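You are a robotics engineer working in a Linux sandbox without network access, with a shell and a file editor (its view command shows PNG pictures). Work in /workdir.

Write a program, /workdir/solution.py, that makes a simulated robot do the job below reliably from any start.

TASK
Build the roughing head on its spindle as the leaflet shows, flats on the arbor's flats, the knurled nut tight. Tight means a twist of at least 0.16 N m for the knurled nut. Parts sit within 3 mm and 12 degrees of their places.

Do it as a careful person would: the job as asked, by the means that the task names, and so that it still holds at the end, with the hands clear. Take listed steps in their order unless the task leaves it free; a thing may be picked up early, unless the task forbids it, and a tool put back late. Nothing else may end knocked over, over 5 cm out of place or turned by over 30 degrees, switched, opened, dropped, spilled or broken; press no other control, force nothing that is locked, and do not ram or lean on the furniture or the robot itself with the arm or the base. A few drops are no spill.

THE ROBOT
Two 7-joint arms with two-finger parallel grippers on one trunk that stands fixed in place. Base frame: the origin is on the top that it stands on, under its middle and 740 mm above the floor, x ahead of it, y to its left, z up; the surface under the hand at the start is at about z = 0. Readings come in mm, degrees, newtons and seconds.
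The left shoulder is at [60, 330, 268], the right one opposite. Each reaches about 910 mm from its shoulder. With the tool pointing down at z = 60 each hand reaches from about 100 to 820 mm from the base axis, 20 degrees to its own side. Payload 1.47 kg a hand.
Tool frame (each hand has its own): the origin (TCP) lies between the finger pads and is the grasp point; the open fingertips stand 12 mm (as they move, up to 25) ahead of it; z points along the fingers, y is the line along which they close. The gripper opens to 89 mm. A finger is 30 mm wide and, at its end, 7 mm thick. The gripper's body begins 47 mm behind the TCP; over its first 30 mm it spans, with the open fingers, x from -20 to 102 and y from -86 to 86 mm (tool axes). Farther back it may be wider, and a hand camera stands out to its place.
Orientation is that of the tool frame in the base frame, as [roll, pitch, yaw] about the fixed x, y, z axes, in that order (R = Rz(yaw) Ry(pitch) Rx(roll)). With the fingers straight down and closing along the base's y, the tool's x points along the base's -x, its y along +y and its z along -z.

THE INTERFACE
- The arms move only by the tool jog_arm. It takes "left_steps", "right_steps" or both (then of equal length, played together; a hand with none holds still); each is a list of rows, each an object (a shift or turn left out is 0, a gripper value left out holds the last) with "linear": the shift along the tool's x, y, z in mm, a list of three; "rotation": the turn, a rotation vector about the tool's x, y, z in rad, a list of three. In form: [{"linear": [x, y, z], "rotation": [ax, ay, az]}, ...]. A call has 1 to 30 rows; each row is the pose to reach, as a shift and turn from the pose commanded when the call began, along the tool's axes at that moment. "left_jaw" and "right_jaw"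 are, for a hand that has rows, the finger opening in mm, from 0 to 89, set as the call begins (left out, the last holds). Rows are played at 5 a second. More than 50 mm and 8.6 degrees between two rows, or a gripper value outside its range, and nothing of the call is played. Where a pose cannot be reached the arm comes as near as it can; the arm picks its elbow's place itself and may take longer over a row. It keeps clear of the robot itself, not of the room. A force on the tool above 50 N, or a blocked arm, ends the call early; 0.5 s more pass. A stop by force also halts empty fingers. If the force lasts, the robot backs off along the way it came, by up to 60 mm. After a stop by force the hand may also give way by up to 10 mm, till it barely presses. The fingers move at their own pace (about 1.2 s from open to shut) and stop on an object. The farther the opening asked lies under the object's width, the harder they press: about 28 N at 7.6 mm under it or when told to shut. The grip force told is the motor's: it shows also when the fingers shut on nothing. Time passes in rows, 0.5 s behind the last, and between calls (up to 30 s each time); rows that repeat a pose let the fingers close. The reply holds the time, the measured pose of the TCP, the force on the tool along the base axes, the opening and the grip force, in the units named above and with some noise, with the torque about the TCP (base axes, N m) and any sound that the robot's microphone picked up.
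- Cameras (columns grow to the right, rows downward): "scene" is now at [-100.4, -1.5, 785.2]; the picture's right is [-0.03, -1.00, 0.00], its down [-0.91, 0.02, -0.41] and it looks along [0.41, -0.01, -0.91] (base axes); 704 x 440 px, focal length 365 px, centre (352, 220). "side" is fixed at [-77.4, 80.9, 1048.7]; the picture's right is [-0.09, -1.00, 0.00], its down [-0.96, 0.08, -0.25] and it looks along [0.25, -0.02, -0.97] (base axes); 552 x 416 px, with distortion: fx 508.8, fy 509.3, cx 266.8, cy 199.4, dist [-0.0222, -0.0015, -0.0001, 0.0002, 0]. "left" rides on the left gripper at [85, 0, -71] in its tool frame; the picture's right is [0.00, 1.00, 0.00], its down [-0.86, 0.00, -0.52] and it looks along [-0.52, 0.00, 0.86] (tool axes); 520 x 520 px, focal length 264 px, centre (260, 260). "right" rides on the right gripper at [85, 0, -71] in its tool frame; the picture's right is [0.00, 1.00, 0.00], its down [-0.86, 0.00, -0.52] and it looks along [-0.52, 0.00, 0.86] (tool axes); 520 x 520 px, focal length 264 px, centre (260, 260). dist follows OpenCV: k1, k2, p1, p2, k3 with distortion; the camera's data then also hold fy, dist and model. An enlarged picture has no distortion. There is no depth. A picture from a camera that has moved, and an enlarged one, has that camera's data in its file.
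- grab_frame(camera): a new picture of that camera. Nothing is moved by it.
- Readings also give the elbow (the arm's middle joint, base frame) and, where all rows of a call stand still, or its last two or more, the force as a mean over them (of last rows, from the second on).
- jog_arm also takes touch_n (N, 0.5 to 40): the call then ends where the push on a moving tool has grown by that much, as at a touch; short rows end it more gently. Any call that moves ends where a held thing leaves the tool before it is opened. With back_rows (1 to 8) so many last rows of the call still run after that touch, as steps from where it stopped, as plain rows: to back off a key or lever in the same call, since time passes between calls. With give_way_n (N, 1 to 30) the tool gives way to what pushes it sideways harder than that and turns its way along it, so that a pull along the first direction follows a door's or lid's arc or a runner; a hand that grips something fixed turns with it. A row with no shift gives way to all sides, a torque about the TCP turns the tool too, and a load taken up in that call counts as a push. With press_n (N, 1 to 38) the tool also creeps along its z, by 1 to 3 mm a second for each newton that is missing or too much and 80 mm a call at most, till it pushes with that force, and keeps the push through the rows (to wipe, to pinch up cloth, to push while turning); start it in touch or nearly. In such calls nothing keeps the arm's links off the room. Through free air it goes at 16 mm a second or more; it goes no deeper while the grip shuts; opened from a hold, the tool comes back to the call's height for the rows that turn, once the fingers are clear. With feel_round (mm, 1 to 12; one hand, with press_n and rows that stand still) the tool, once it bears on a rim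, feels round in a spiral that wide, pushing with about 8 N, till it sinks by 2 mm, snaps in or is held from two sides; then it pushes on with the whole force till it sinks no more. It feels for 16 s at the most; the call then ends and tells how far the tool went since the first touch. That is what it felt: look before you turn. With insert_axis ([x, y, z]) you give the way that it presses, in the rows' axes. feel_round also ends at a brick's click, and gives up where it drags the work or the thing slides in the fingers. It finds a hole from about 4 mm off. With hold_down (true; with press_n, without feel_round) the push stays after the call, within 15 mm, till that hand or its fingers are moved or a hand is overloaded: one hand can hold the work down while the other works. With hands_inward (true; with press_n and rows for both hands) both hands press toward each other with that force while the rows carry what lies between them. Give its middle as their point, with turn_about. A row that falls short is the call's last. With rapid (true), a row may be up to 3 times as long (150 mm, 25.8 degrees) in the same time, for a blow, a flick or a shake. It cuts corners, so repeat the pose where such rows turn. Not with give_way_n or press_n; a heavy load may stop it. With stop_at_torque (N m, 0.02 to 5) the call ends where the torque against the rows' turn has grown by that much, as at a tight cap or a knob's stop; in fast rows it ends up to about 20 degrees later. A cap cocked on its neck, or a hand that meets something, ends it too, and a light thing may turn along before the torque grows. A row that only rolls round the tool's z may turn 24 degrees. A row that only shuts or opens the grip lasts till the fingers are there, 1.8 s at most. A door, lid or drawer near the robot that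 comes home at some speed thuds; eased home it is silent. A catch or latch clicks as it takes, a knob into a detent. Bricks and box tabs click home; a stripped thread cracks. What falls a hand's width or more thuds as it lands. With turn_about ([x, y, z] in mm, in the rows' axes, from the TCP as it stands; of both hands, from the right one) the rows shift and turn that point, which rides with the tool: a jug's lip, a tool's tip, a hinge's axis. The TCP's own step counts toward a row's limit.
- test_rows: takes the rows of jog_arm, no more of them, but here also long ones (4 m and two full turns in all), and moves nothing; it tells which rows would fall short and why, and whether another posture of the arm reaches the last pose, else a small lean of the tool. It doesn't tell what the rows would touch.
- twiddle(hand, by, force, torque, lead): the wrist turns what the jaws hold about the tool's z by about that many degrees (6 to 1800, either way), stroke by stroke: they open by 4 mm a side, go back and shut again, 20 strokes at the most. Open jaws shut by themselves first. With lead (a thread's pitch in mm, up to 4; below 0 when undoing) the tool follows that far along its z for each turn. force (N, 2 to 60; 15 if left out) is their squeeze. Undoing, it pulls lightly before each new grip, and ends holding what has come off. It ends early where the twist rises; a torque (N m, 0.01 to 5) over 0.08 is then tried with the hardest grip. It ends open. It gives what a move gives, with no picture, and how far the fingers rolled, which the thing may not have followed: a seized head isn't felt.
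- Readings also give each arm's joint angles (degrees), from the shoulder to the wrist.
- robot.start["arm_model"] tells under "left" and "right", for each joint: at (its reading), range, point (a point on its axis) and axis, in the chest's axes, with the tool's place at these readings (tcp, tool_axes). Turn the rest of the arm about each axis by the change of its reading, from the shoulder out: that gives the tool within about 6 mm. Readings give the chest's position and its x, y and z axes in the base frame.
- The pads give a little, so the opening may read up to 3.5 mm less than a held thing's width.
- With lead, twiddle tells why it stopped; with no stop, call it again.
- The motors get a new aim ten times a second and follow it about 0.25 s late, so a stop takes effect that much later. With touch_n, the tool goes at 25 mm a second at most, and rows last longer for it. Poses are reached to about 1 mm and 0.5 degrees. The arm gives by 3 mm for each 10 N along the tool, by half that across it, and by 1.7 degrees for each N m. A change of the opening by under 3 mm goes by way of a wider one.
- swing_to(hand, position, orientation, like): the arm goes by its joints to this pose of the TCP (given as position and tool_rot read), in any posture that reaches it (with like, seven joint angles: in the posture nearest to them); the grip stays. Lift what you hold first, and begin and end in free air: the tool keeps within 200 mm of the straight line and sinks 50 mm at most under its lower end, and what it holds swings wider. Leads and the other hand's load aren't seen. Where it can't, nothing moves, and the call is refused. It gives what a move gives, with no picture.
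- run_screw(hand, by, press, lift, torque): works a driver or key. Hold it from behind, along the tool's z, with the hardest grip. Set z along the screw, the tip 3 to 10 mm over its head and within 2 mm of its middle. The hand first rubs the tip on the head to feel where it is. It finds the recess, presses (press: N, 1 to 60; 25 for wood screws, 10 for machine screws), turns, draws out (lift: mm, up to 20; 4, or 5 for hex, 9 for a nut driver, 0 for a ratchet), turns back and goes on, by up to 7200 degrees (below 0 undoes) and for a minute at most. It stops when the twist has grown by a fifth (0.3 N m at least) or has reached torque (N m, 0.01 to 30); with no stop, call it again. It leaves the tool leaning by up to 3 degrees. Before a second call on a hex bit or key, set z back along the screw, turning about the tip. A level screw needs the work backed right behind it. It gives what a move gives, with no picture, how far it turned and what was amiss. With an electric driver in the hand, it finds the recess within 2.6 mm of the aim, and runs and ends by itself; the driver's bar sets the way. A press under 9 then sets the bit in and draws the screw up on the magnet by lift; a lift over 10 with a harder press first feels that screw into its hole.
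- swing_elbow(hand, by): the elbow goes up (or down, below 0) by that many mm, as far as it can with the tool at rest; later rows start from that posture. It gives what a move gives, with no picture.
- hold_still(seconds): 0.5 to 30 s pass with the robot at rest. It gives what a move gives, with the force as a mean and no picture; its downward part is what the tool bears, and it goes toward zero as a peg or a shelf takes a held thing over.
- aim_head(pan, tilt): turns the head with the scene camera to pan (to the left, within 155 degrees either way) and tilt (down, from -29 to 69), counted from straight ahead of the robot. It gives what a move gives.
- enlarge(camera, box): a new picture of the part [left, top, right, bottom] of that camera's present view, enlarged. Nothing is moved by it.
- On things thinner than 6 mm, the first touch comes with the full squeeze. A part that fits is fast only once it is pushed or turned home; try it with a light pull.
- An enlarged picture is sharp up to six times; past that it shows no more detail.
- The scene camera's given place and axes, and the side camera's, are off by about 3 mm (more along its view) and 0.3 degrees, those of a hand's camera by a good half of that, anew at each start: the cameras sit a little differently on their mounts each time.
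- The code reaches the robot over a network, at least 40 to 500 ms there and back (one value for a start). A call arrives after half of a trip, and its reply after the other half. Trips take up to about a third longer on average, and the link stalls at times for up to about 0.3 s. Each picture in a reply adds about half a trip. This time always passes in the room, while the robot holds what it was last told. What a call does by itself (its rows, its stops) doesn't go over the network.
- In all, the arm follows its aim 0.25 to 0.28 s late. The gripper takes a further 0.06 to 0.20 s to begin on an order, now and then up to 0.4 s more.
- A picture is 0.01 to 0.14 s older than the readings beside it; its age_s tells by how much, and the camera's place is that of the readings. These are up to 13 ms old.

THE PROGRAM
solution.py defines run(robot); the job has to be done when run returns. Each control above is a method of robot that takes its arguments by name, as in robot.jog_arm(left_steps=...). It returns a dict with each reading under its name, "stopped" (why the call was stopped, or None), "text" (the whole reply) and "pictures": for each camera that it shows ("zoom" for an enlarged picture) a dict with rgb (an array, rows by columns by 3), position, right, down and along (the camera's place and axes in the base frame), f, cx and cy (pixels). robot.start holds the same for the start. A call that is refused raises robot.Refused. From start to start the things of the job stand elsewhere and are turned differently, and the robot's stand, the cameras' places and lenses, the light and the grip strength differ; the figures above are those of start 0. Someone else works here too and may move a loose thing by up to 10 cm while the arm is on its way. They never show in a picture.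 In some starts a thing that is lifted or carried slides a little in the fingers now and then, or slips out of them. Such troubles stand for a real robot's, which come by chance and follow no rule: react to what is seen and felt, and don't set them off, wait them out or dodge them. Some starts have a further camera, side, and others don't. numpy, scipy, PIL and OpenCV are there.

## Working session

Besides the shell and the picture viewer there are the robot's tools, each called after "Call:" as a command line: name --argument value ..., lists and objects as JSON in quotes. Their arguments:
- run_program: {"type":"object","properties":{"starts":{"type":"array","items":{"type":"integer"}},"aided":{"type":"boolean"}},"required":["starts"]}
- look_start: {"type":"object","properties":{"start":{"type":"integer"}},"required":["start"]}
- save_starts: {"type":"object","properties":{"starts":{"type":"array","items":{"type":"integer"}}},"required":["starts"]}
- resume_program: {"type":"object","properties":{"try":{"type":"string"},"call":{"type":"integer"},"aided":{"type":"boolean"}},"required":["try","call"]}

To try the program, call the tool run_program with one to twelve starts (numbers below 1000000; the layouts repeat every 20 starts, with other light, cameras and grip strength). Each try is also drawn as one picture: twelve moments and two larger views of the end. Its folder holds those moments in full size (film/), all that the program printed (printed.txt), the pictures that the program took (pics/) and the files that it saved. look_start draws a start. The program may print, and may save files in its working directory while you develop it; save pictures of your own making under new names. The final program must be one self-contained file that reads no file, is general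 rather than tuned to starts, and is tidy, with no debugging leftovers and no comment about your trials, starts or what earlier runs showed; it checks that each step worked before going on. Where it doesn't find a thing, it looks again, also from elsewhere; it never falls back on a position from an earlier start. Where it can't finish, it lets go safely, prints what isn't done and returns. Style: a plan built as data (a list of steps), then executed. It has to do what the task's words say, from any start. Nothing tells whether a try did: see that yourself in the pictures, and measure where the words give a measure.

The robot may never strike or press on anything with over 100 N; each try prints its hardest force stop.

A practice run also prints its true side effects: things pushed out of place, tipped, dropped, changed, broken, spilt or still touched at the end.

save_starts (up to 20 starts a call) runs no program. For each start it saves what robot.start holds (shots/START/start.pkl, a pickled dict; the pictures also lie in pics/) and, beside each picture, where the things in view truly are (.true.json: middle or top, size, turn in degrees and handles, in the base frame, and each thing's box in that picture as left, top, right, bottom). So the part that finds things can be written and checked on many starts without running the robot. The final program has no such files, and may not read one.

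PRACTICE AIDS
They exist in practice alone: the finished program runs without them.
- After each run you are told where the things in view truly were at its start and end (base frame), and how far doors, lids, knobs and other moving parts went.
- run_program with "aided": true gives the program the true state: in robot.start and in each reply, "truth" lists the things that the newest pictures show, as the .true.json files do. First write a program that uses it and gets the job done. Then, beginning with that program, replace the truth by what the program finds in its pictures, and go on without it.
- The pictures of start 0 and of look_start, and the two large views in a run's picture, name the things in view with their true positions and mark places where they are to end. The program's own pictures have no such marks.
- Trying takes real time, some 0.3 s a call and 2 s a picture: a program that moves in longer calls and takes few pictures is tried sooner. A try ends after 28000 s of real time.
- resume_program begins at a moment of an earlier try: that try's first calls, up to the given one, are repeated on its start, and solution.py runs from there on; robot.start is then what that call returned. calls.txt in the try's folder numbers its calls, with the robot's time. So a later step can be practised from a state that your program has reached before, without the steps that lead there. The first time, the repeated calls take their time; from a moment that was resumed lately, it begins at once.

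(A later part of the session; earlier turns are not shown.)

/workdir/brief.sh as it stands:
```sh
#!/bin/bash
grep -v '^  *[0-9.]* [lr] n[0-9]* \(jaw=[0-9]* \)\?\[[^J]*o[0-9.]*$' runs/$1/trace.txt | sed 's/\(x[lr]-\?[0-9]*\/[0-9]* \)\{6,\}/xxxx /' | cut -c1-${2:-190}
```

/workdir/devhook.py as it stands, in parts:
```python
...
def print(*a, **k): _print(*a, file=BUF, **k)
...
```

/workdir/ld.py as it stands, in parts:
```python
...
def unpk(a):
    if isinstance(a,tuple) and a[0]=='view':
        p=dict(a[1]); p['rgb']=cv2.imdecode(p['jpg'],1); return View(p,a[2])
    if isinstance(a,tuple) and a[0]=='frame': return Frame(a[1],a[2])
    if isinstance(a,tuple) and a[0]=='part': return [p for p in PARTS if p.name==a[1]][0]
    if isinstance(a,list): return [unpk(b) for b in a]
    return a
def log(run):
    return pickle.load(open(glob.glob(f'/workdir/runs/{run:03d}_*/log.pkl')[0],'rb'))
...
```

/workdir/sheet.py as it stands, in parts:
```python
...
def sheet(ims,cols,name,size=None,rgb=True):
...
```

Call:
run_program --starts '[100,101,102,103,104,105,106,107,108,109]'

```text
start 100: the program ran to its end; ended at 477 s after 906 calls; force stops 0; side effects: none; picture: runs/020_start100/film.png
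truly, at the start (base frame, mm): back flange middle [139.0, 224.0, 6.0], turned -109.0 degrees; steel wire wheel middle [299.0, 47.0, 7.0], turned -162.0 degrees; brass wire wheel middle [275.0, 293.0, 7.0], turned -64.0 degrees; front flange middle [51.0, -160.0, 6.0], turned 101.0 degrees; knurled nut middle [166.0, -123.0, 8.0], turned 132.0 degrees; leaflet middle [497.0, 119.0, 133.0], turned -91.0 degrees
truly, at the end (base frame, mm): back flange middle [190.0, 100.0, 76.0], turned -90.0 degrees; steel wire wheel middle [190.0, 100.0, 88.0], turned -90.0 degrees; brass wire wheel middle [190.0, 100.0, 101.0], turned -91.0 degrees; front flange middle [-97.0, -142.0, 6.0], turned 101.0 degrees; knurled nut middle [166.0, -123.0, 8.0], turned 132.0 degrees
Setback: the fingers didn't get hold of the front flange
Setback: there is no room to put the front flange down
Setback: there is no room to put the front flange down
Setback: there is no room to put the front flange down
Setback: there is no room to put the front flange down
Setback: the arm can't turn the front flange to fit the arbor
Setback: there is no room to put the front flange down
Setback: there is no room to put the front flange down
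Setback: there is no room to put the front flange down
Setback: the arm can't turn the front flange to fit the arbor
Setback: there is no room to put the front flange down
Setback: there is no room to put the front flange down
Setback: there is no room to put the front flange down
Setback: the arm can't turn the front flange to fit the arbor
Setback: there is no room to put the front flange down
Setback: there is no room to put the front flange down
Setback: there is no room to put the front flange down
Setback: the arm can't turn the front flange to fit the arbor
Setback: there is no room to put the front flange down
Setback: there is no room to put the front flange down
Setback: there is no room to put the front flange down
Setback: the arm can't turn the front flange to fit the arbor
Setback: there is no room to put the front flange down
Setback: there is no room to put the front flange down
Setback: there is no room to put the front flange down
Setback: the arm can't turn the front flange to fit the arbor
Setback: there is no room to put the front flange down
Setback: there is no room to put the front flange down
Setback: there is no room to put the front flange down
Setback: row 11 steps farther than a row can; nothing moved
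Not done: seat the front flange; start the knurled nut; tighten the knurled nut; take the hands clear

start 101: the program ran to its end; ended at 464 s after 180 calls; force stops 0; side effects: none; picture: runs/020_start101/film.png
truly, at the start (base frame, mm): back flange middle [88.0, -201.0, 6.0], turned 109.0 degrees; steel wire wheel middle [336.0, -212.0, 7.0], turned -30.0 degrees; brass wire wheel middle [179.0, 22.0, 7.0], turned -161.0 degrees; front flange middle [237.0, -293.0, 6.0], turned -162.0 degrees; knurled nut middle [144.0, -125.0, 8.0], turned -66.0 degrees; leaflet middle [522.0, -48.0, 133.0], turned -88.0 degrees
truly, at the end (base frame, mm): back flange middle [240.0, -149.0, 76.0], turned 85.0 degrees; steel wire wheel middle [240.0, -150.0, 88.0], turned 91.0 degrees; brass wire wheel middle [240.0, -150.0, 101.0], turned -90.0 degrees; front flange middle [240.0, -150.0, 113.0], turned -90.0 degrees; knurled nut middle [240.0, -150.0, 127.0], turned -108.0 degrees
Setback: the fingers didn't get hold of the back flange
The roughing head is built and its nut is tight.

start 102: the program ran to its end; ended at 343 s after 137 calls; force stops 0; side effects: none; picture: runs/020_start102/film.png
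truly, at the start (base frame, mm): back flange middle [373.0, -53.0, 6.0], turned -94.0 degrees; steel wire wheel middle [342.0, -282.0, 7.0], turned -32.0 degrees; brass wire wheel middle [164.0, -134.0, 7.0], turned 104.0 degrees; front flange middle [283.0, -492.0, 6.0], turned -8.0 degrees; knurled nut middle [386.0, -464.0, 8.0], turned -155.0 degrees; leaflet middle [570.0, -42.0, 133.0], turned -86.0 degrees
truly, at the end (base frame, mm): back flange middle [290.0, -150.0, 76.0], turned -93.0 degrees; steel wire wheel middle [290.0, -150.0, 88.0], turned -92.0 degrees; brass wire wheel middle [290.0, -150.0, 101.0], turned 89.0 degrees; front flange middle [290.0, -151.0, 113.0], turned 89.0 degrees; knurled nut middle [290.0, -150.0, 127.0], turned -25.0 degrees
The roughing head is built and its nut is tight.

start 103: the program ran to its end; ended at 431 s after 162 calls; force stops 0; side effects: none; picture: runs/020_start103/film.png
truly, at the start (base frame, mm): back flange middle [177.0, -43.0, 6.0], turned 96.0 degrees; steel wire wheel middle [183.0, -317.0, 7.0], turned 165.0 degrees; brass wire wheel middle [306.0, -275.0, 7.0], turned 12.0 degrees; front flange middle [222.0, -194.0, 6.0], turned -11.0 degrees; knurled nut middle [421.0, -320.0, 8.0], turned -33.0 degrees; parts bin middle [600.0, -550.0, 35.0], turned -87.0 degrees; leaflet middle [531.0, 5.0, 133.0], turned -106.0 degrees
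truly, at the end (base frame, mm): back flange middle [290.0, -99.0, 76.0], turned 86.0 degrees; steel wire wheel middle [290.0, -99.0, 88.0], turned -90.0 degrees; brass wire wheel middle [290.0, -100.0, 101.0], turned 90.0 degrees; front flange middle [290.0, -100.0, 113.0], turned 91.0 degrees; knurled nut middle [290.0, -100.0, 127.0], turned 95.0 degrees
The roughing head is built and its nut is tight.

start 104: the program ran to its end; ended at 437 s after 192 calls; force stops 0; side effects: none; picture: runs/020_start104/film.png
truly, at the start (base frame, mm): back flange middle [149.0, -177.0, 6.0], turned -2.0 degrees; steel wire wheel middle [53.0, -113.0, 7.0], turned -15.0 degrees; brass wire wheel middle [320.0, 131.0, 7.0], turned -160.0 degrees; front flange middle [363.0, -278.0, 6.0], turned 69.0 degrees; knurled nut middle [230.0, -375.0, 8.0], turned -95.0 degrees; leaflet middle [550.0, -117.0, 133.0], turned -90.0 degrees
truly, at the end (base frame, mm): back flange middle [240.0, -100.0, 76.0], turned -90.0 degrees; steel wire wheel middle [240.0, -100.0, 88.0], turned -91.0 degrees; brass wire wheel middle [240.0, -100.0, 101.0], turned -89.0 degrees; front flange middle [240.0, -100.0, 113.0], turned 86.0 degrees; knurled nut middle [240.0, -100.0, 127.0], turned 55.0 degrees
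The roughing head is built and its nut is tight.

start 105: the program ran to its end; ended at 314 s after 191 calls; force stops 0; side effects: none; picture: runs/020_start105/film.png
truly, at the start (base frame, mm): back flange middle [407.0, -42.0, 6.0], turned 157.0 degrees; steel wire wheel middle [190.0, 14.0, 7.0], turned 25.0 degrees; brass wire wheel middle [231.0, 161.0, 7.0], turned 44.0 degrees; front flange middle [185.0, -159.0, 6.0], turned -76.0 degrees; knurled nut middle [258.0, -324.0, 8.0], turned -42.0 degrees; leaflet middle [587.0, -104.0, 133.0], turned -85.0 degrees
truly, at the end (base frame, mm): back flange middle [290.0, -100.0, 76.0], turned 90.0 degrees; steel wire wheel middle [290.0, -100.0, 88.0], turned 90.0 degrees; brass wire wheel middle [290.0, -100.0, 101.0], turned 91.0 degrees; front flange middle [290.0, -99.0, 113.0], turned -91.0 degrees; knurled nut middle [371.0, 61.0, 14.0], turned 89.0 degrees
Setback: the part slipped out of the fingers
Setback: no hand gets a clear view of the knurled nut
Setback: row 2 steps farther than a row can; nothing moved
Setback: row 2 steps farther than a row can; nothing moved
Setback: row 2 steps farther than a row can; nothing moved
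Setback: row 2 steps farther than a row can; nothing moved
Setback: row 2 steps farther than a row can; nothing moved
Setback: row 2 steps farther than a row can; nothing moved
Setback: row 2 steps farther than a row can; nothing moved
Not done: start the knurled nut; tighten the knurled nut; take the hands clear

start 106: the program ran to its end; ended at 387 s after 164 calls; force stops 0; side effects: none; picture: runs/020_start106/film.png
truly, at the start (base frame, mm): back flange middle [374.0, 162.0, 6.0], turned -33.0 degrees; steel wire wheel middle [289.0, 21.0, 7.0], turned -82.0 degrees; brass wire wheel middle [172.0, 251.0, 7.0], turned 56.0 degrees; front flange middle [264.0, 310.0, 6.0], turned -142.0 degrees; knurled nut middle [376.0, -15.0, 8.0], turned 1.0 degrees; leaflet middle [556.0, 184.0, 133.0], turned -88.0 degrees; parts bin middle [600.0, -250.0, 35.0], turned -87.0 degrees
truly, at the end (base frame, mm): back flange middle [290.0, 200.0, 76.0], turned -90.0 degrees; steel wire wheel middle [290.0, 200.0, 88.0], turned -91.0 degrees; brass wire wheel middle [290.0, 200.0, 101.0], turned 90.0 degrees; front flange middle [290.0, 199.0, 113.0], turned 90.0 degrees; knurled nut middle [290.0, 200.0, 127.0], turned 89.0 degrees
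The roughing head is built and its nut is tight.

start 107: the program ran to its end; ended at 374 s after 160 calls; force stops 0; side effects: none; picture: runs/020_start107/film.png
truly, at the start (base frame, mm): back flange middle [368.0, -148.0, 6.0], turned -80.0 degrees; steel wire wheel middle [175.0, -212.0, 7.0], turned -146.0 degrees; brass wire wheel middle [377.0, 12.0, 7.0], turned 29.0 degrees; front flange middle [296.0, -245.0, 6.0], turned 79.0 degrees; knurled nut middle [402.0, -264.0, 8.0], turned 151.0 degrees; leaflet middle [551.0, -32.0, 133.0], turned -92.0 degrees; parts bin middle [600.0, -550.0, 35.0], turned -87.0 degrees
truly, at the end (base frame, mm): back flange middle [290.0, -100.0, 76.0], turned -89.0 degrees; steel wire wheel middle [290.0, -99.0, 88.0], turned -90.0 degrees; brass wire wheel middle [290.0, -99.0, 101.0], turned 90.0 degrees; front flange middle [290.0, -100.0, 113.0], turned 86.0 degrees; knurled nut middle [290.0, -100.0, 127.0], turned -66.0 degrees
The roughing head is built and its nut is tight.

start 108: the program ran to its end; ended at 480 s after 186 calls; force stops 0; side effects: none; picture: runs/020_start108/film.png
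truly, at the start (base frame, mm): back flange middle [196.0, 118.0, 6.0], turned -27.0 degrees; steel wire wheel middle [140.0, -239.0, 7.0], turned 101.0 degrees; brass wire wheel middle [377.0, -235.0, 7.0], turned -122.0 degrees; front flange middle [132.0, -130.0, 6.0], turned 172.0 degrees; knurled nut middle [210.0, -13.0, 8.0], turned 45.0 degrees; leaflet middle [590.0, -85.0, 133.0], turned -94.0 degrees
truly, at the end (base frame, mm): back flange middle [290.0, -100.0, 76.0], turned -95.0 degrees; steel wire wheel middle [290.0, -100.0, 88.0], turned 90.0 degrees; brass wire wheel middle [290.0, -100.0, 101.0], turned -91.0 degrees; front flange middle [290.0, -99.0, 113.0], turned 91.0 degrees; knurled nut middle [290.0, -100.0, 127.0], turned 48.0 degrees
Setback: the part slipped out of the fingers
The roughing head is built and its nut is tight.

start 109: the program ran to its end; ended at 376 s after 152 calls; force stops 0; side effects: none; picture: runs/020_start109/film.png
truly, at the start (base frame, mm): back flange middle [246.0, 129.0, 6.0], turned -106.0 degrees; steel wire wheel middle [318.0, -13.0, 7.0], turned 31.0 degrees; brass wire wheel middle [136.0, 2.0, 7.0], turned -6.0 degrees; front flange middle [95.0, -173.0, 6.0], turned 160.0 degrees; knurled nut middle [287.0, -449.0, 8.0], turned 35.0 degrees; leaflet middle [536.0, 38.0, 133.0], turned -87.0 degrees; parts bin middle [550.0, -550.0, 35.0], turned -87.0 degrees
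truly, at the end (base frame, mm): back flange middle [240.0, -99.0, 76.0], turned -92.0 degrees; steel wire wheel middle [240.0, -99.0, 88.0], turned 90.0 degrees; brass wire wheel middle [240.0, -99.0, 101.0], turned 90.0 degrees; front flange middle [240.0, -100.0, 113.0], turned 88.0 degrees; knurled nut middle [240.0, -100.0, 127.0], turned -170.0 degrees
The roughing head is built and its nut is tight.
```

View /workdir/runs/020_start100/film.png

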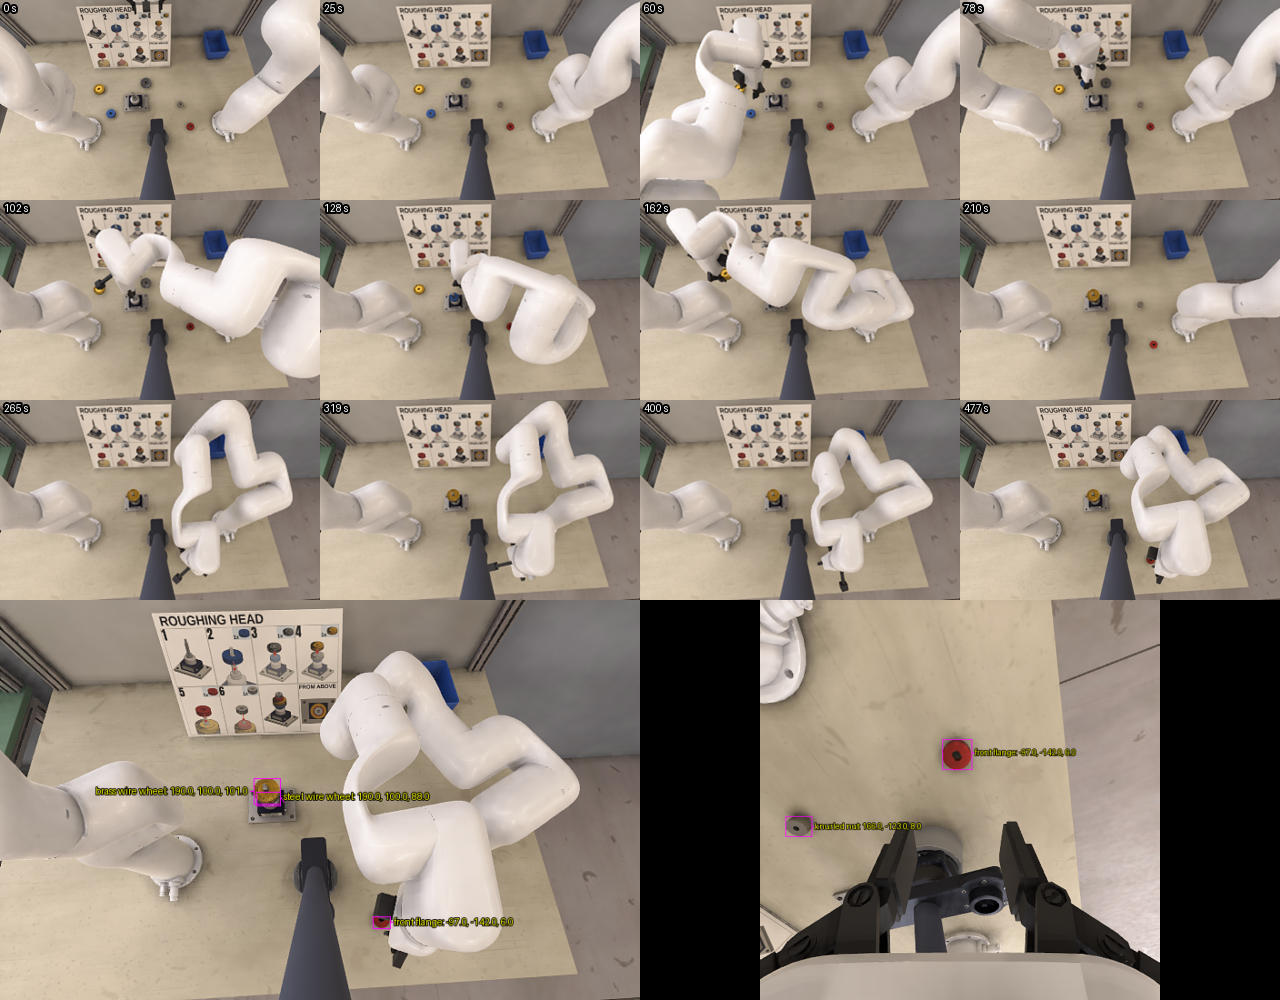

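View /workdir/runs/020_start105/film.png

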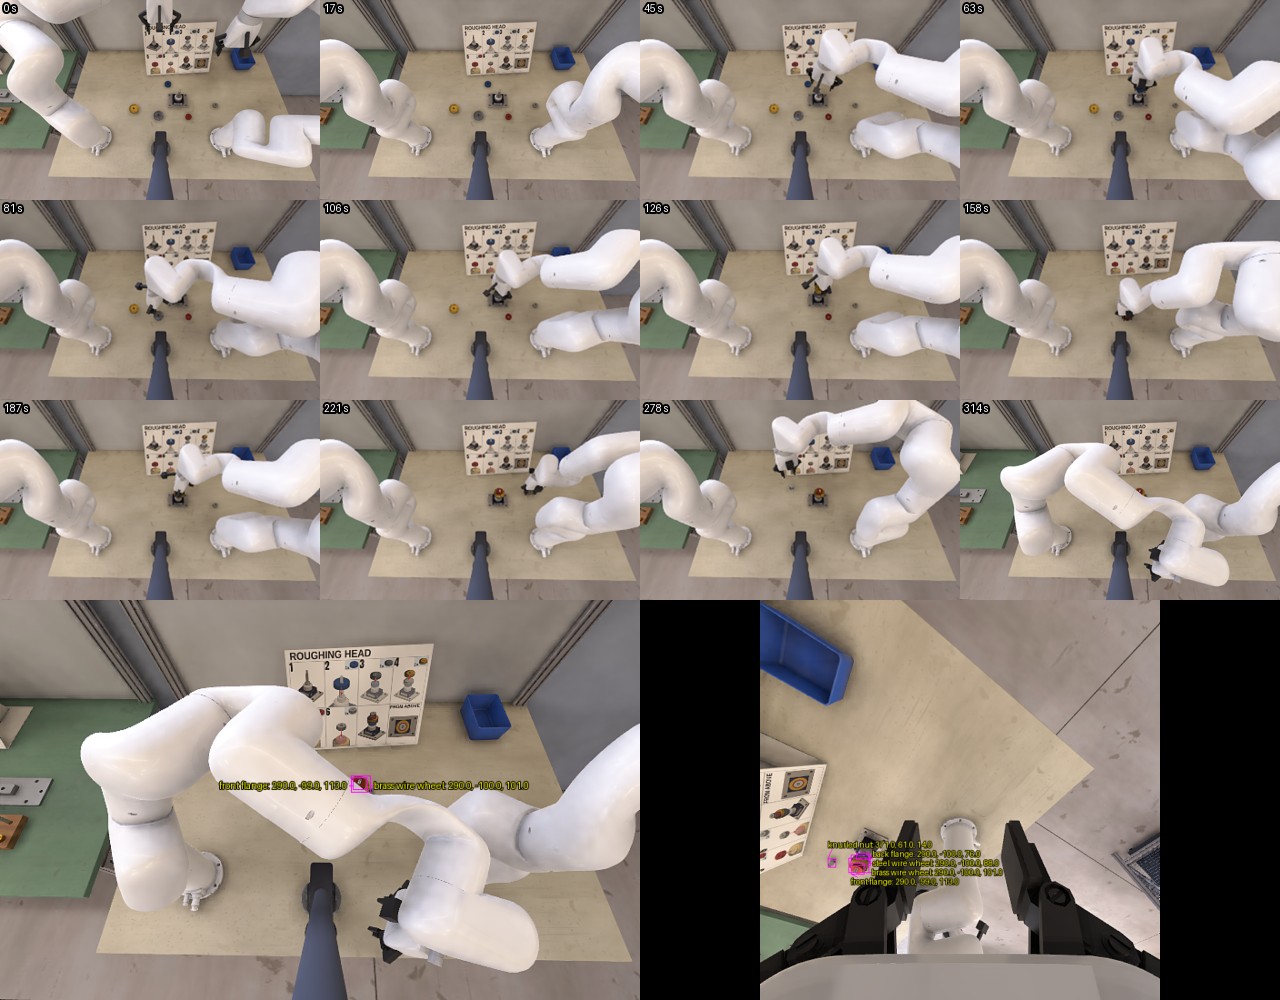

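```bash
cd /workdir && ls runs/020_start100 runs/020_start100/pics | head -80; head -5 runs/020_start100/calls.txt | cut -c1-300; grep -v test_rows runs/020_start100/calls.txt | sed -n 100,175p | cut -c1-170
```

```text
runs/020_start100:
calls.txt
film
film.png
pics
printed.txt
solution.py

runs/020_start100/pics:
000_left.json
000_left.png
000_right.json
000_right.png
000_scene.json
000_scene.png
000_side.json
000_side.png
009_scene.json
009_scene.png
014_zoom.json
014_zoom.png
017_zoom.json
017_zoom.png
021_zoom.json
021_zoom.png
024_zoom.json
024_zoom.png
031_zoom.json
031_zoom.png
033_zoom.json
033_zoom.png
052_zoom.json
052_zoom.png
054_zoom.json
054_zoom.png
063_zoom.json
063_zoom.png
074_zoom.json
074_zoom.png
078_zoom.json
078_zoom.png
080_zoom.json
080_zoom.png
088_zoom.json
088_zoom.png
100_zoom.json
100_zoom.png
104_zoom.json
104_zoom.png
106_zoom.json
106_zoom.png
114_zoom.json
114_zoom.png
122_zoom.json
122_zoom.png
125_zoom.json
125_zoom.png
127_zoom.json
127_zoom.png
141_zoom.json
141_zoom.png
163_zoom.json
163_zoom.png
165_zoom.json
165_zoom.png
300_zoom.json
300_zoom.png
302_zoom.json
302_zoom.png
409_zoom.json
409_zoom.png
412_zoom.json
412_zoom.png
516_zoom.json
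516_zoom.png
519_zoom.json
519_zoom.png
624_zoom.json
624_zoom.png
626_zoom.json
1 6.0 s jog_arm
2 7.2 s jog_arm
3 8.3 s jog_arm
4 10.3 s jog_arm
5 13.3 s swing_to
132 210.3 s jog_arm
135 216.9 s jog_arm
136 219.9 s jog_arm
137 220.0 s enlarge
138 221.3 s jog_arm
139 221.3 s enlarge
140 224.6 s jog_arm
141 225.4 s jog_arm
142 227.2 s jog_arm
143 228.8 s jog_arm
264 244.9 s jog_arm
265 250.3 s jog_arm
266 252.1 s jog_arm
267 253.6 s jog_arm
268 255.2 s jog_arm
270 259.9 s jog_arm
271 259.9 s enlarge
272 261.3 s jog_arm
273 261.4 s enlarge
274 264.5 s jog_arm
275 265.3 s jog_arm
276 266.1 s jog_arm
277 267.9 s jog_arm
278 269.3 s jog_arm
371 282.9 s jog_arm
372 288.3 s jog_arm
373 289.9 s jog_arm
374 291.5 s jog_arm
375 292.9 s jog_arm
377 297.0 s jog_arm
378 297.1 s enlarge
379 298.5 s jog_arm
380 298.5 s enlarge
381 301.6 s jog_arm
382 303.6 s jog_arm
383 305.0 s jog_arm
476 319.1 s jog_arm
477 324.5 s jog_arm
478 326.2 s jog_arm
479 327.9 s jog_arm
480 329.2 s jog_arm
482 334.6 s jog_arm
483 334.7 s enlarge
484 336.1 s jog_arm
485 336.1 s enlarge
486 339.2 s jog_arm
487 340.0 s jog_arm
488 341.8 s jog_arm
489 343.1 s jog_arm
582 357.1 s jog_arm
583 362.5 s jog_arm
584 364.3 s jog_arm
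585 365.9 s jog_arm
586 367.3 s jog_arm
588 371.8 s jog_arm
589 371.9 s enlarge
590 373.2 s jog_arm
591 373.3 s enlarge
592 376.4 s jog_arm
593 377.2 s jog_arm
594 379.0 s jog_arm
595 380.4 s jog_arm
688 394.2 s jog_arm
689 399.6 s jog_arm
690 401.4 s jog_arm
691 403.0 s jog_arm
692 404.4 s jog_arm
694 408.5 s jog_arm
695 408.6 s enlarge
696 409.9 s jog_arm
697 410.0 s enlarge
698 413.0 s jog_arm
699 413.8 s jog_arm
700 415.6 s jog_arm
701 417.0 s jog_arm
794 431.0 s jog_arm
```

```bash
cd /workdir && cat sheet.py ld.py; ls runs/020_start105/pics | grep png | tail -22 | tr '\n' ' '; echo; ./brief.sh 019_start29 150 | grep -n -i -A6 'knurled' | grep 'FIT\|DROP\|Setback' | head -20; python - <<'E'
import pickle
s=pickle.load(open('shots/0/start.pkl','rb'))
for j in s['arm_model']['right'].items(): print(j)
E
```

```text
import cv2,numpy as np
def sheet(ims,cols,name,size=None,rgb=True):
    ims=[np.ascontiguousarray(i[...,::-1] if rgb and i.ndim==3 else i) for i in ims]
    ims=[cv2.cvtColor(i,cv2.COLOR_GRAY2BGR) if i.ndim==2 else i for i in ims]
    if size: ims=[cv2.resize(i,(size,int(size*i.shape[0]/i.shape[1])),interpolation=cv2.INTER_AREA) for i in ims]
    h=max(i.shape[0] for i in ims); w=max(i.shape[1] for i in ims)
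    rows=-(-len(ims)//cols); o=np.zeros((rows*h,cols*w,3),np.uint8)
    for k,i in enumerate(ims): o[k//cols*h:k//cols*h+i.shape[0],k%cols*w:k%cols*w+i.shape[1]]=i
    cv2.imwrite('/workdir/v/'+name+'.png',o)
import glob,pickle,json,sys,time
sys.path.insert(0,'/workdir')
from sheet import sheet
for _f in sorted(glob.glob('/workdir/src/*.py')): exec(compile(open(_f).read(),_f,'exec'))
np.set_printoptions(suppress=True,precision=2,linewidth=170)
def shot(i):
    s=pickle.load(open(f'/workdir/shots/{i}/start.pkl','rb')); T={}
    for f in glob.glob(f'/workdir/shots/{i}/pics/*.true.json'):
        for t in json.load(open(f))['things']: T[t['name']]=t
    return s,T
def draw(view,pix,ok=None,scale=1):
    im=cv2.resize(view.rgb,None,fx=scale,fy=scale,interpolation=cv2.INTER_CUBIC)
    for k,p in enumerate(pix):
        if np.abs(p).max()<3000: cv2.circle(im,tuple(int(round(c)) for c in ((p+.5)*scale-.5)*8),9,(0,255,0) if ok is None or ok[k] else (255,0,0),-1,cv2.LINE_AA,3)
    return im
def unpk(a):
    if isinstance(a,tuple) and a[0]=='view':
        p=dict(a[1]); p['rgb']=cv2.imdecode(p['jpg'],1); return View(p,a[2])
    if isinstance(a,tuple) and a[0]=='frame': return Frame(a[1],a[2])
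    if isinstance(a,tuple) and a[0]=='part': return [p for p in PARTS if p.name==a[1]][0]
    if isinstance(a,list): return [unpk(b) for b in a]
    return a
def log(run):
    return pickle.load(open(glob.glob(f'/workdir/runs/{run:03d}_*/log.pkl')[0],'rb'))
def refit(e):
    a=unpk(e[1]); r=fit_part(*a,**e[2]); G,o,met,sup=fit_part.last
    return r,draw(a[0],a[0].pixels(G.outer(o))[:,0],met)
109_zoom.png 124_zoom.png 127_zoom.png 135_zoom.png 145_zoom.png 148_zoom.png 150_zoom.png 165_zoom.png 167_zoom.png 178_zoom.png 183_zoom.png 188_zoom.png 191_zoom.png 193_zoom.png 196_zoom.png 199_zoom.png 201_zoom.png 203_zoom.png 206_zoom.png 210_zoom.png 215_zoom.png 218_zoom.png 
95:   FIT#47 knurled nut [ 286.99 -448.94   16.73] yaw 0.0 tilt [-0.34  0.2 ] met 0.94 1.00 sup 1.44 
99-DROP knurl r2 a142 (array([ 3., 84.,  8.]), 180)
100-Setback: forced
104:   FIT#50 knurled nut None met 0.42 1.00 sup 1.05 [155.82 -97.29  16.18] yaw 0.0 tilt [-0.38 -0.52]
108:   FIT#53 knurled nut [156.43 -96.89  15.17] yaw 0.2 tilt [-0.83 -0.26] met 0.56 1.00 sup 1.24 
111:   FIT#54 knurled nut None met 0.33 0.72 sup 1.09 [ 243.98 -106.8   169.36] yaw -74.7 tilt [-4.19  4.1 ]
112:Setback: the knurled nut doesn't show in the fingers
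117:   FIT#56 knurled nut [237.51  27.9   15.27] yaw -0.2 tilt [0.6  0.51] met 0.73 1.00 sup 1.36 
120:   FIT#57 knurled nut None met 0.25 0.62 sup 1.20 [ 242.83 -106.82  168.55] yaw 58.1 tilt [-4.07  2.98]
121:Setback: the knurled nut doesn't show in the fingers
126:   FIT#59 knurled nut [204.96  25.06  14.87] yaw 1.2 tilt [0.28 1.32] met 0.60 1.00 sup 1.31 
129:   FIT#60 knurled nut None met 0.29 0.66 sup 1.27 [ 245.57 -103.59  172.45] yaw 55.7 tilt [-2.45  1.73]
130:Setback: the knurled nut doesn't show in the fingers
135:   FIT#62 knurled nut [273.59  23.49  14.95] yaw 0.1 tilt [0.24 0.84] met 0.71 1.00 sup 1.33 
138:   FIT#63 knurled nut None met 0.35 0.56 sup 1.19 [ 244.6  -108.49  168.3 ] yaw 60.5 tilt [-3.56  3.09]
139:Setback: the knurled nut doesn't show in the fingers
144:   FIT#65 knurled nut [272.58  25.36  15.65] yaw 0.0 tilt [0.6  0.18] met 0.62 1.00 sup 1.20 
147:   FIT#66 knurled nut None met 0.29 0.62 sup 0.99 [ 240.84 -105.08  173.1 ] yaw 92.8 tilt [-1.46  4.22]
148:Setback: the knurled nut doesn't show in the fingers
153:   FIT#68 knurled nut [203.29  25.34  14.77] yaw -1.2 tilt [0.21 0.94] met 0.67 1.00 sup 1.23 
('at', [43.84, -15.63, 3.69, 104.19, 1.0, 91.4, -132.57])
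('range', [[-175.0, 175.0], [-116.0, 118.0], [-175.0, 175.0], [-3.0, 181.0], [-175.0, 175.0], [-95.0, 178.0], [-175.0, 175.0]])
('point', [[60.0, -330.0, 0.0], [60.0, -330.0, 0.0], [3.1, -384.7, 282.2], [37.1, -347.3, 296.3], [266.5, -95.6, 382.2], [266.5, -95.6, 382.2], [317.9, -39.7, 285.2]])
('axis', [[0.0, 0.0, 1.0], [-0.6927, 0.7212, 0.0], [-0.1943, -0.1866, 0.963], [-0.736, 0.6768, -0.0173], [0.6764, 0.7362, 0.0245], [-0.7364, 0.6766, 0.0001], [0.0, 0.0001, -1.0]])
('slides', [False, False, False, False, False, False, False])
('tcp', [317.9, -39.6, 135.4])
('tool_axes', [[-1.0, 0.0, 0.0], [0.0, 1.0, 0.0001], [0.0, 0.0001, -1.0]])
```

```bash
cd /workdir && python - <<'E'
from ld import *
import cv2
L=pickle.load(open('runs/019_start29/log.pkl','rb'))
ims=[unpk(L[k][1])[0].rgb for k in (47,53,54,56)]
ims+=[cv2.imread(f'runs/020_start105/pics/{k}_zoom.png')[...,::-1] for k in (167,178,183,188,191,193,196,199)]
sheet(ims,4,'a',size=380)
E
```

```text
(no output)
```

View /workdir/v/a.png

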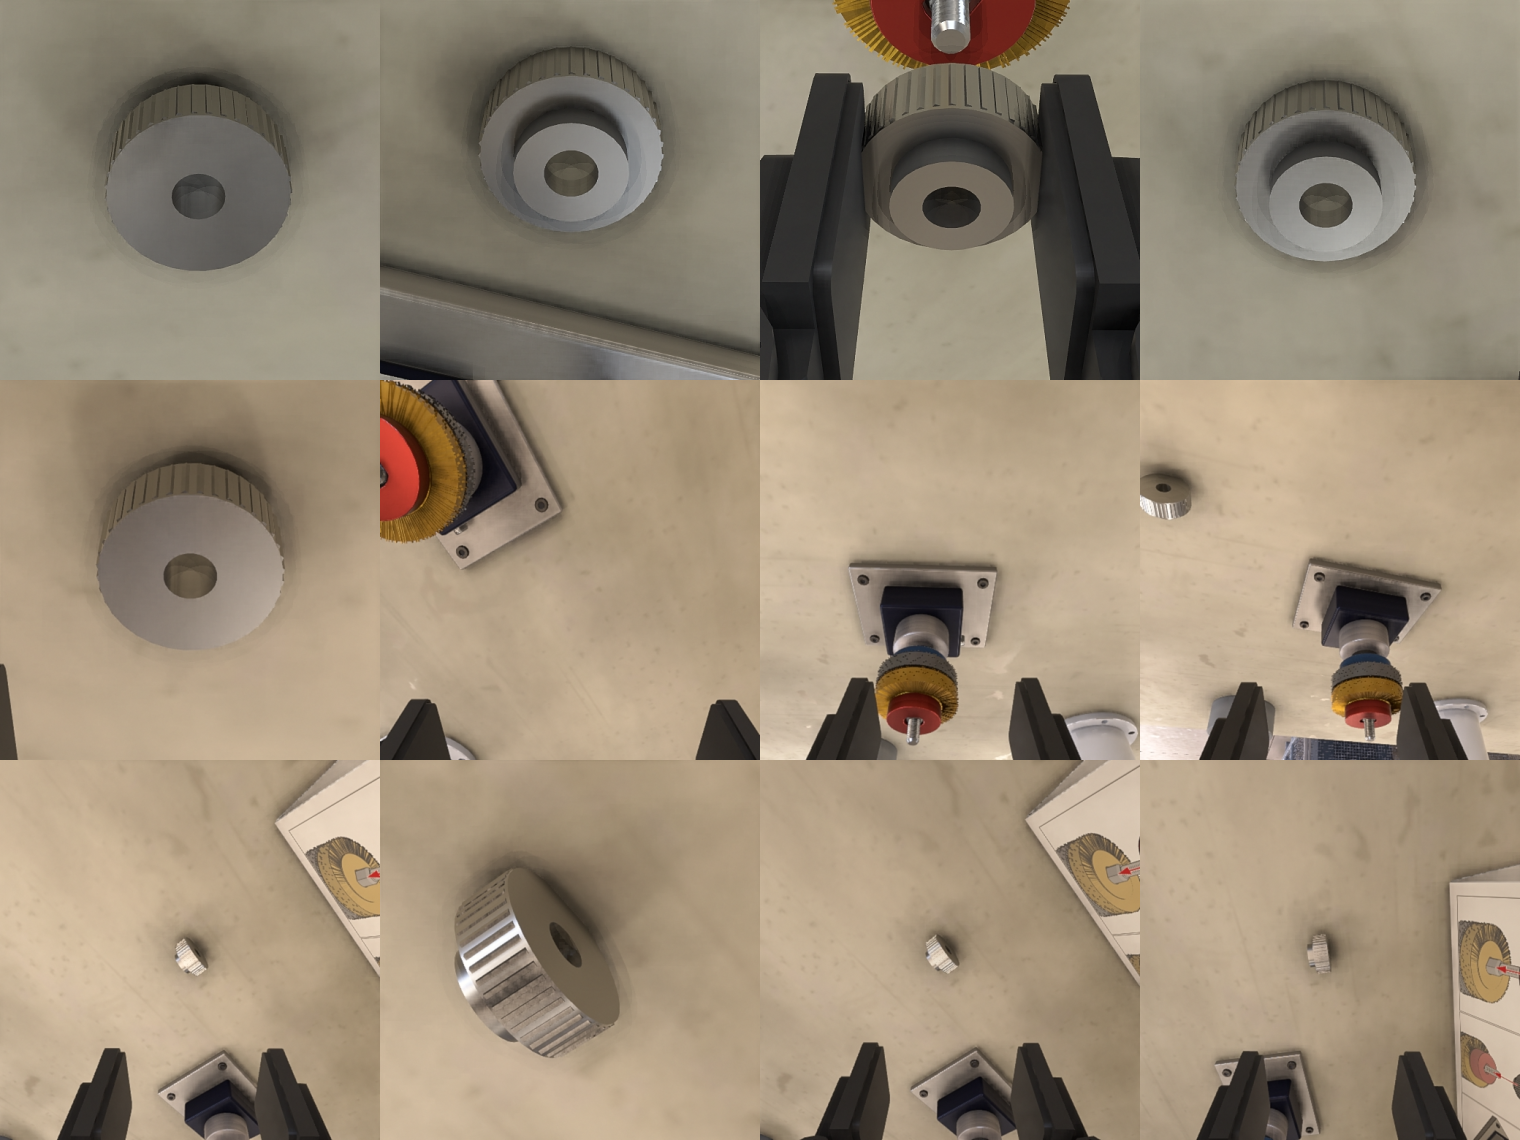

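```bash
cd /workdir && for r in 21 22 25 27 29 32 37 39; do echo "== $r"; grep -n 'DROP\|FIT#' runs/019_start$r/trace.txt | grep -A1 'DROP.*, 180)' | cut -c1-120; done; ls v | head -80 | tr '\n' ' '
```

```text
== 21
93:DROP steel r8 a9 (array([ -13., -118.,    7.]), 180)
103:   FIT#27 steel wire wheel [ 356.5  -162.35   13.79] yaw 86.2 tilt [-0.75  0.44] met 0.98 1.00 sup 1.74 
== 22
100:DROP brass r35 a212 (array([-49., 400.,   7.]), 180)
119:   FIT#34 brass wire wheel [-108.73 -200.8    13.42] yaw 77.9 tilt [0.23 0.51] met 0.98 0.59 sup 1.38 
== 25
29:DROP back  r35 a111 (array([130., -45.,   6.]), 180)
39:   FIT#10 back flange [335.47  29.23  10.91] yaw 96.0 tilt [-0.37  0.48] met 0.98 0.97 sup 1.69 
--
71:DROP steel r8 a286 (array([-135.,  -67.,    7.]), 180)
81:   FIT#20 steel wire wheel [ 358.34 -235.56   13.22] yaw 161.2 tilt [-0.45 -0.23] met 1.00 0.72 sup 1.52 
--
114:DROP brass r35 a36 (array([  15., -149.,    7.]), 180)
124:   FIT#30 brass wire wheel [440.4  -85.95  12.86] yaw 112.2 tilt [-0.07  0.35] met 0.98 0.62 sup 1.40 
== 27
28:DROP back  r65 a221 (array([ 20., 170.,   6.]), 180)
38:   FIT#10 back flange [117.17 -80.07   8.88] yaw -3.8 tilt [ 0.07 -0.18] met 0.94 0.97 sup 1.59 
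== 29
49:DROP steel r8 a9 (array([ 22., -97.,   7.]), 180)
59:   FIT#16 steel wire wheel [337.2  -79.36  14.03] yaw 87.1 tilt [-0.73  0.08] met 0.94 0.97 sup 1.61 
--
148:DROP front r25 a65 (array([169., -59.,   6.]), 180)
166:   FIT#43 front flange [299.71  68.04  12.  ] yaw 151.9 tilt [-0.25  0.21] met 0.96 0.91 sup 1.62 
--
197:DROP knurl r2 a142 (array([ 3., 84.,  8.]), 180)
205:   FIT#50 knurled nut None met 0.42 1.00 sup 1.05 [155.82 -97.29  16.18] yaw 0.0 tilt [-0.38 -0.52]
== 32
29:DROP back  r15 a242 (array([-212.,  154.,    6.]), 180)
62:   FIT#20 back flange None met 0.50 0.41 sup 0.80 [ 152.7  -309.87   11.04] yaw 94.8 tilt [-1.1   0.04]
== 37
== 39
39:DROP back  r65 a285 (array([-163.,    9.,    6.]), 180)
49:   FIT#15 back flange [ 330.64 -361.86   11.69] yaw 120.8 tilt [-0.57  0.27] met 0.98 1.00 sup 1.65 
--
188:DROP front r50 a220 (array([-31.,  71.,   6.]), 180)
216:   FIT#54 front flange [ 268.05 -229.14   11.7 ] yaw 82.4 tilt [-0.02  0.23] met 0.98 0.75 sup 1.63 
a.png b.png final_v1.py fix0.pkl fix1.pkl fix10.pkl fix11.pkl fix12.pkl fix13.pkl fix14.pkl fix15.pkl fix16.pkl fix17.pkl fix18.pkl fix19.pkl fix2.pkl fix3.pkl fix4.pkl fix5.pkl fix6.pkl fix7.pkl fix8.pkl fix9.pkl h.png leafs.png scenes0.png scenes1.png scenes2.png scenes3.png 
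```

```bash
cd /workdir && python - <<'E'
from ld import *
import cv2
def g(r,k): return unpk(pickle.load(open(f'runs/019_start{r}/log.pkl','rb'))[k][1])[0].rgb
def first(r,name):
    for e in pickle.load(open(f'runs/019_start{r}/log.pkl','rb')):
        if e[0]=='fit_part' and e[1][1][1]==name: return unpk(e[1])[0].rgb
ims=[first(25,'back flange'),first(25,'steel wire wheel'),first(25,'brass wire wheel'),first(29,'front flange'),g(25,10),g(25,20),g(25,30),g(29,43)]
sheet(ims,4,'a',size=380)
E
```

```text
(no output)
```

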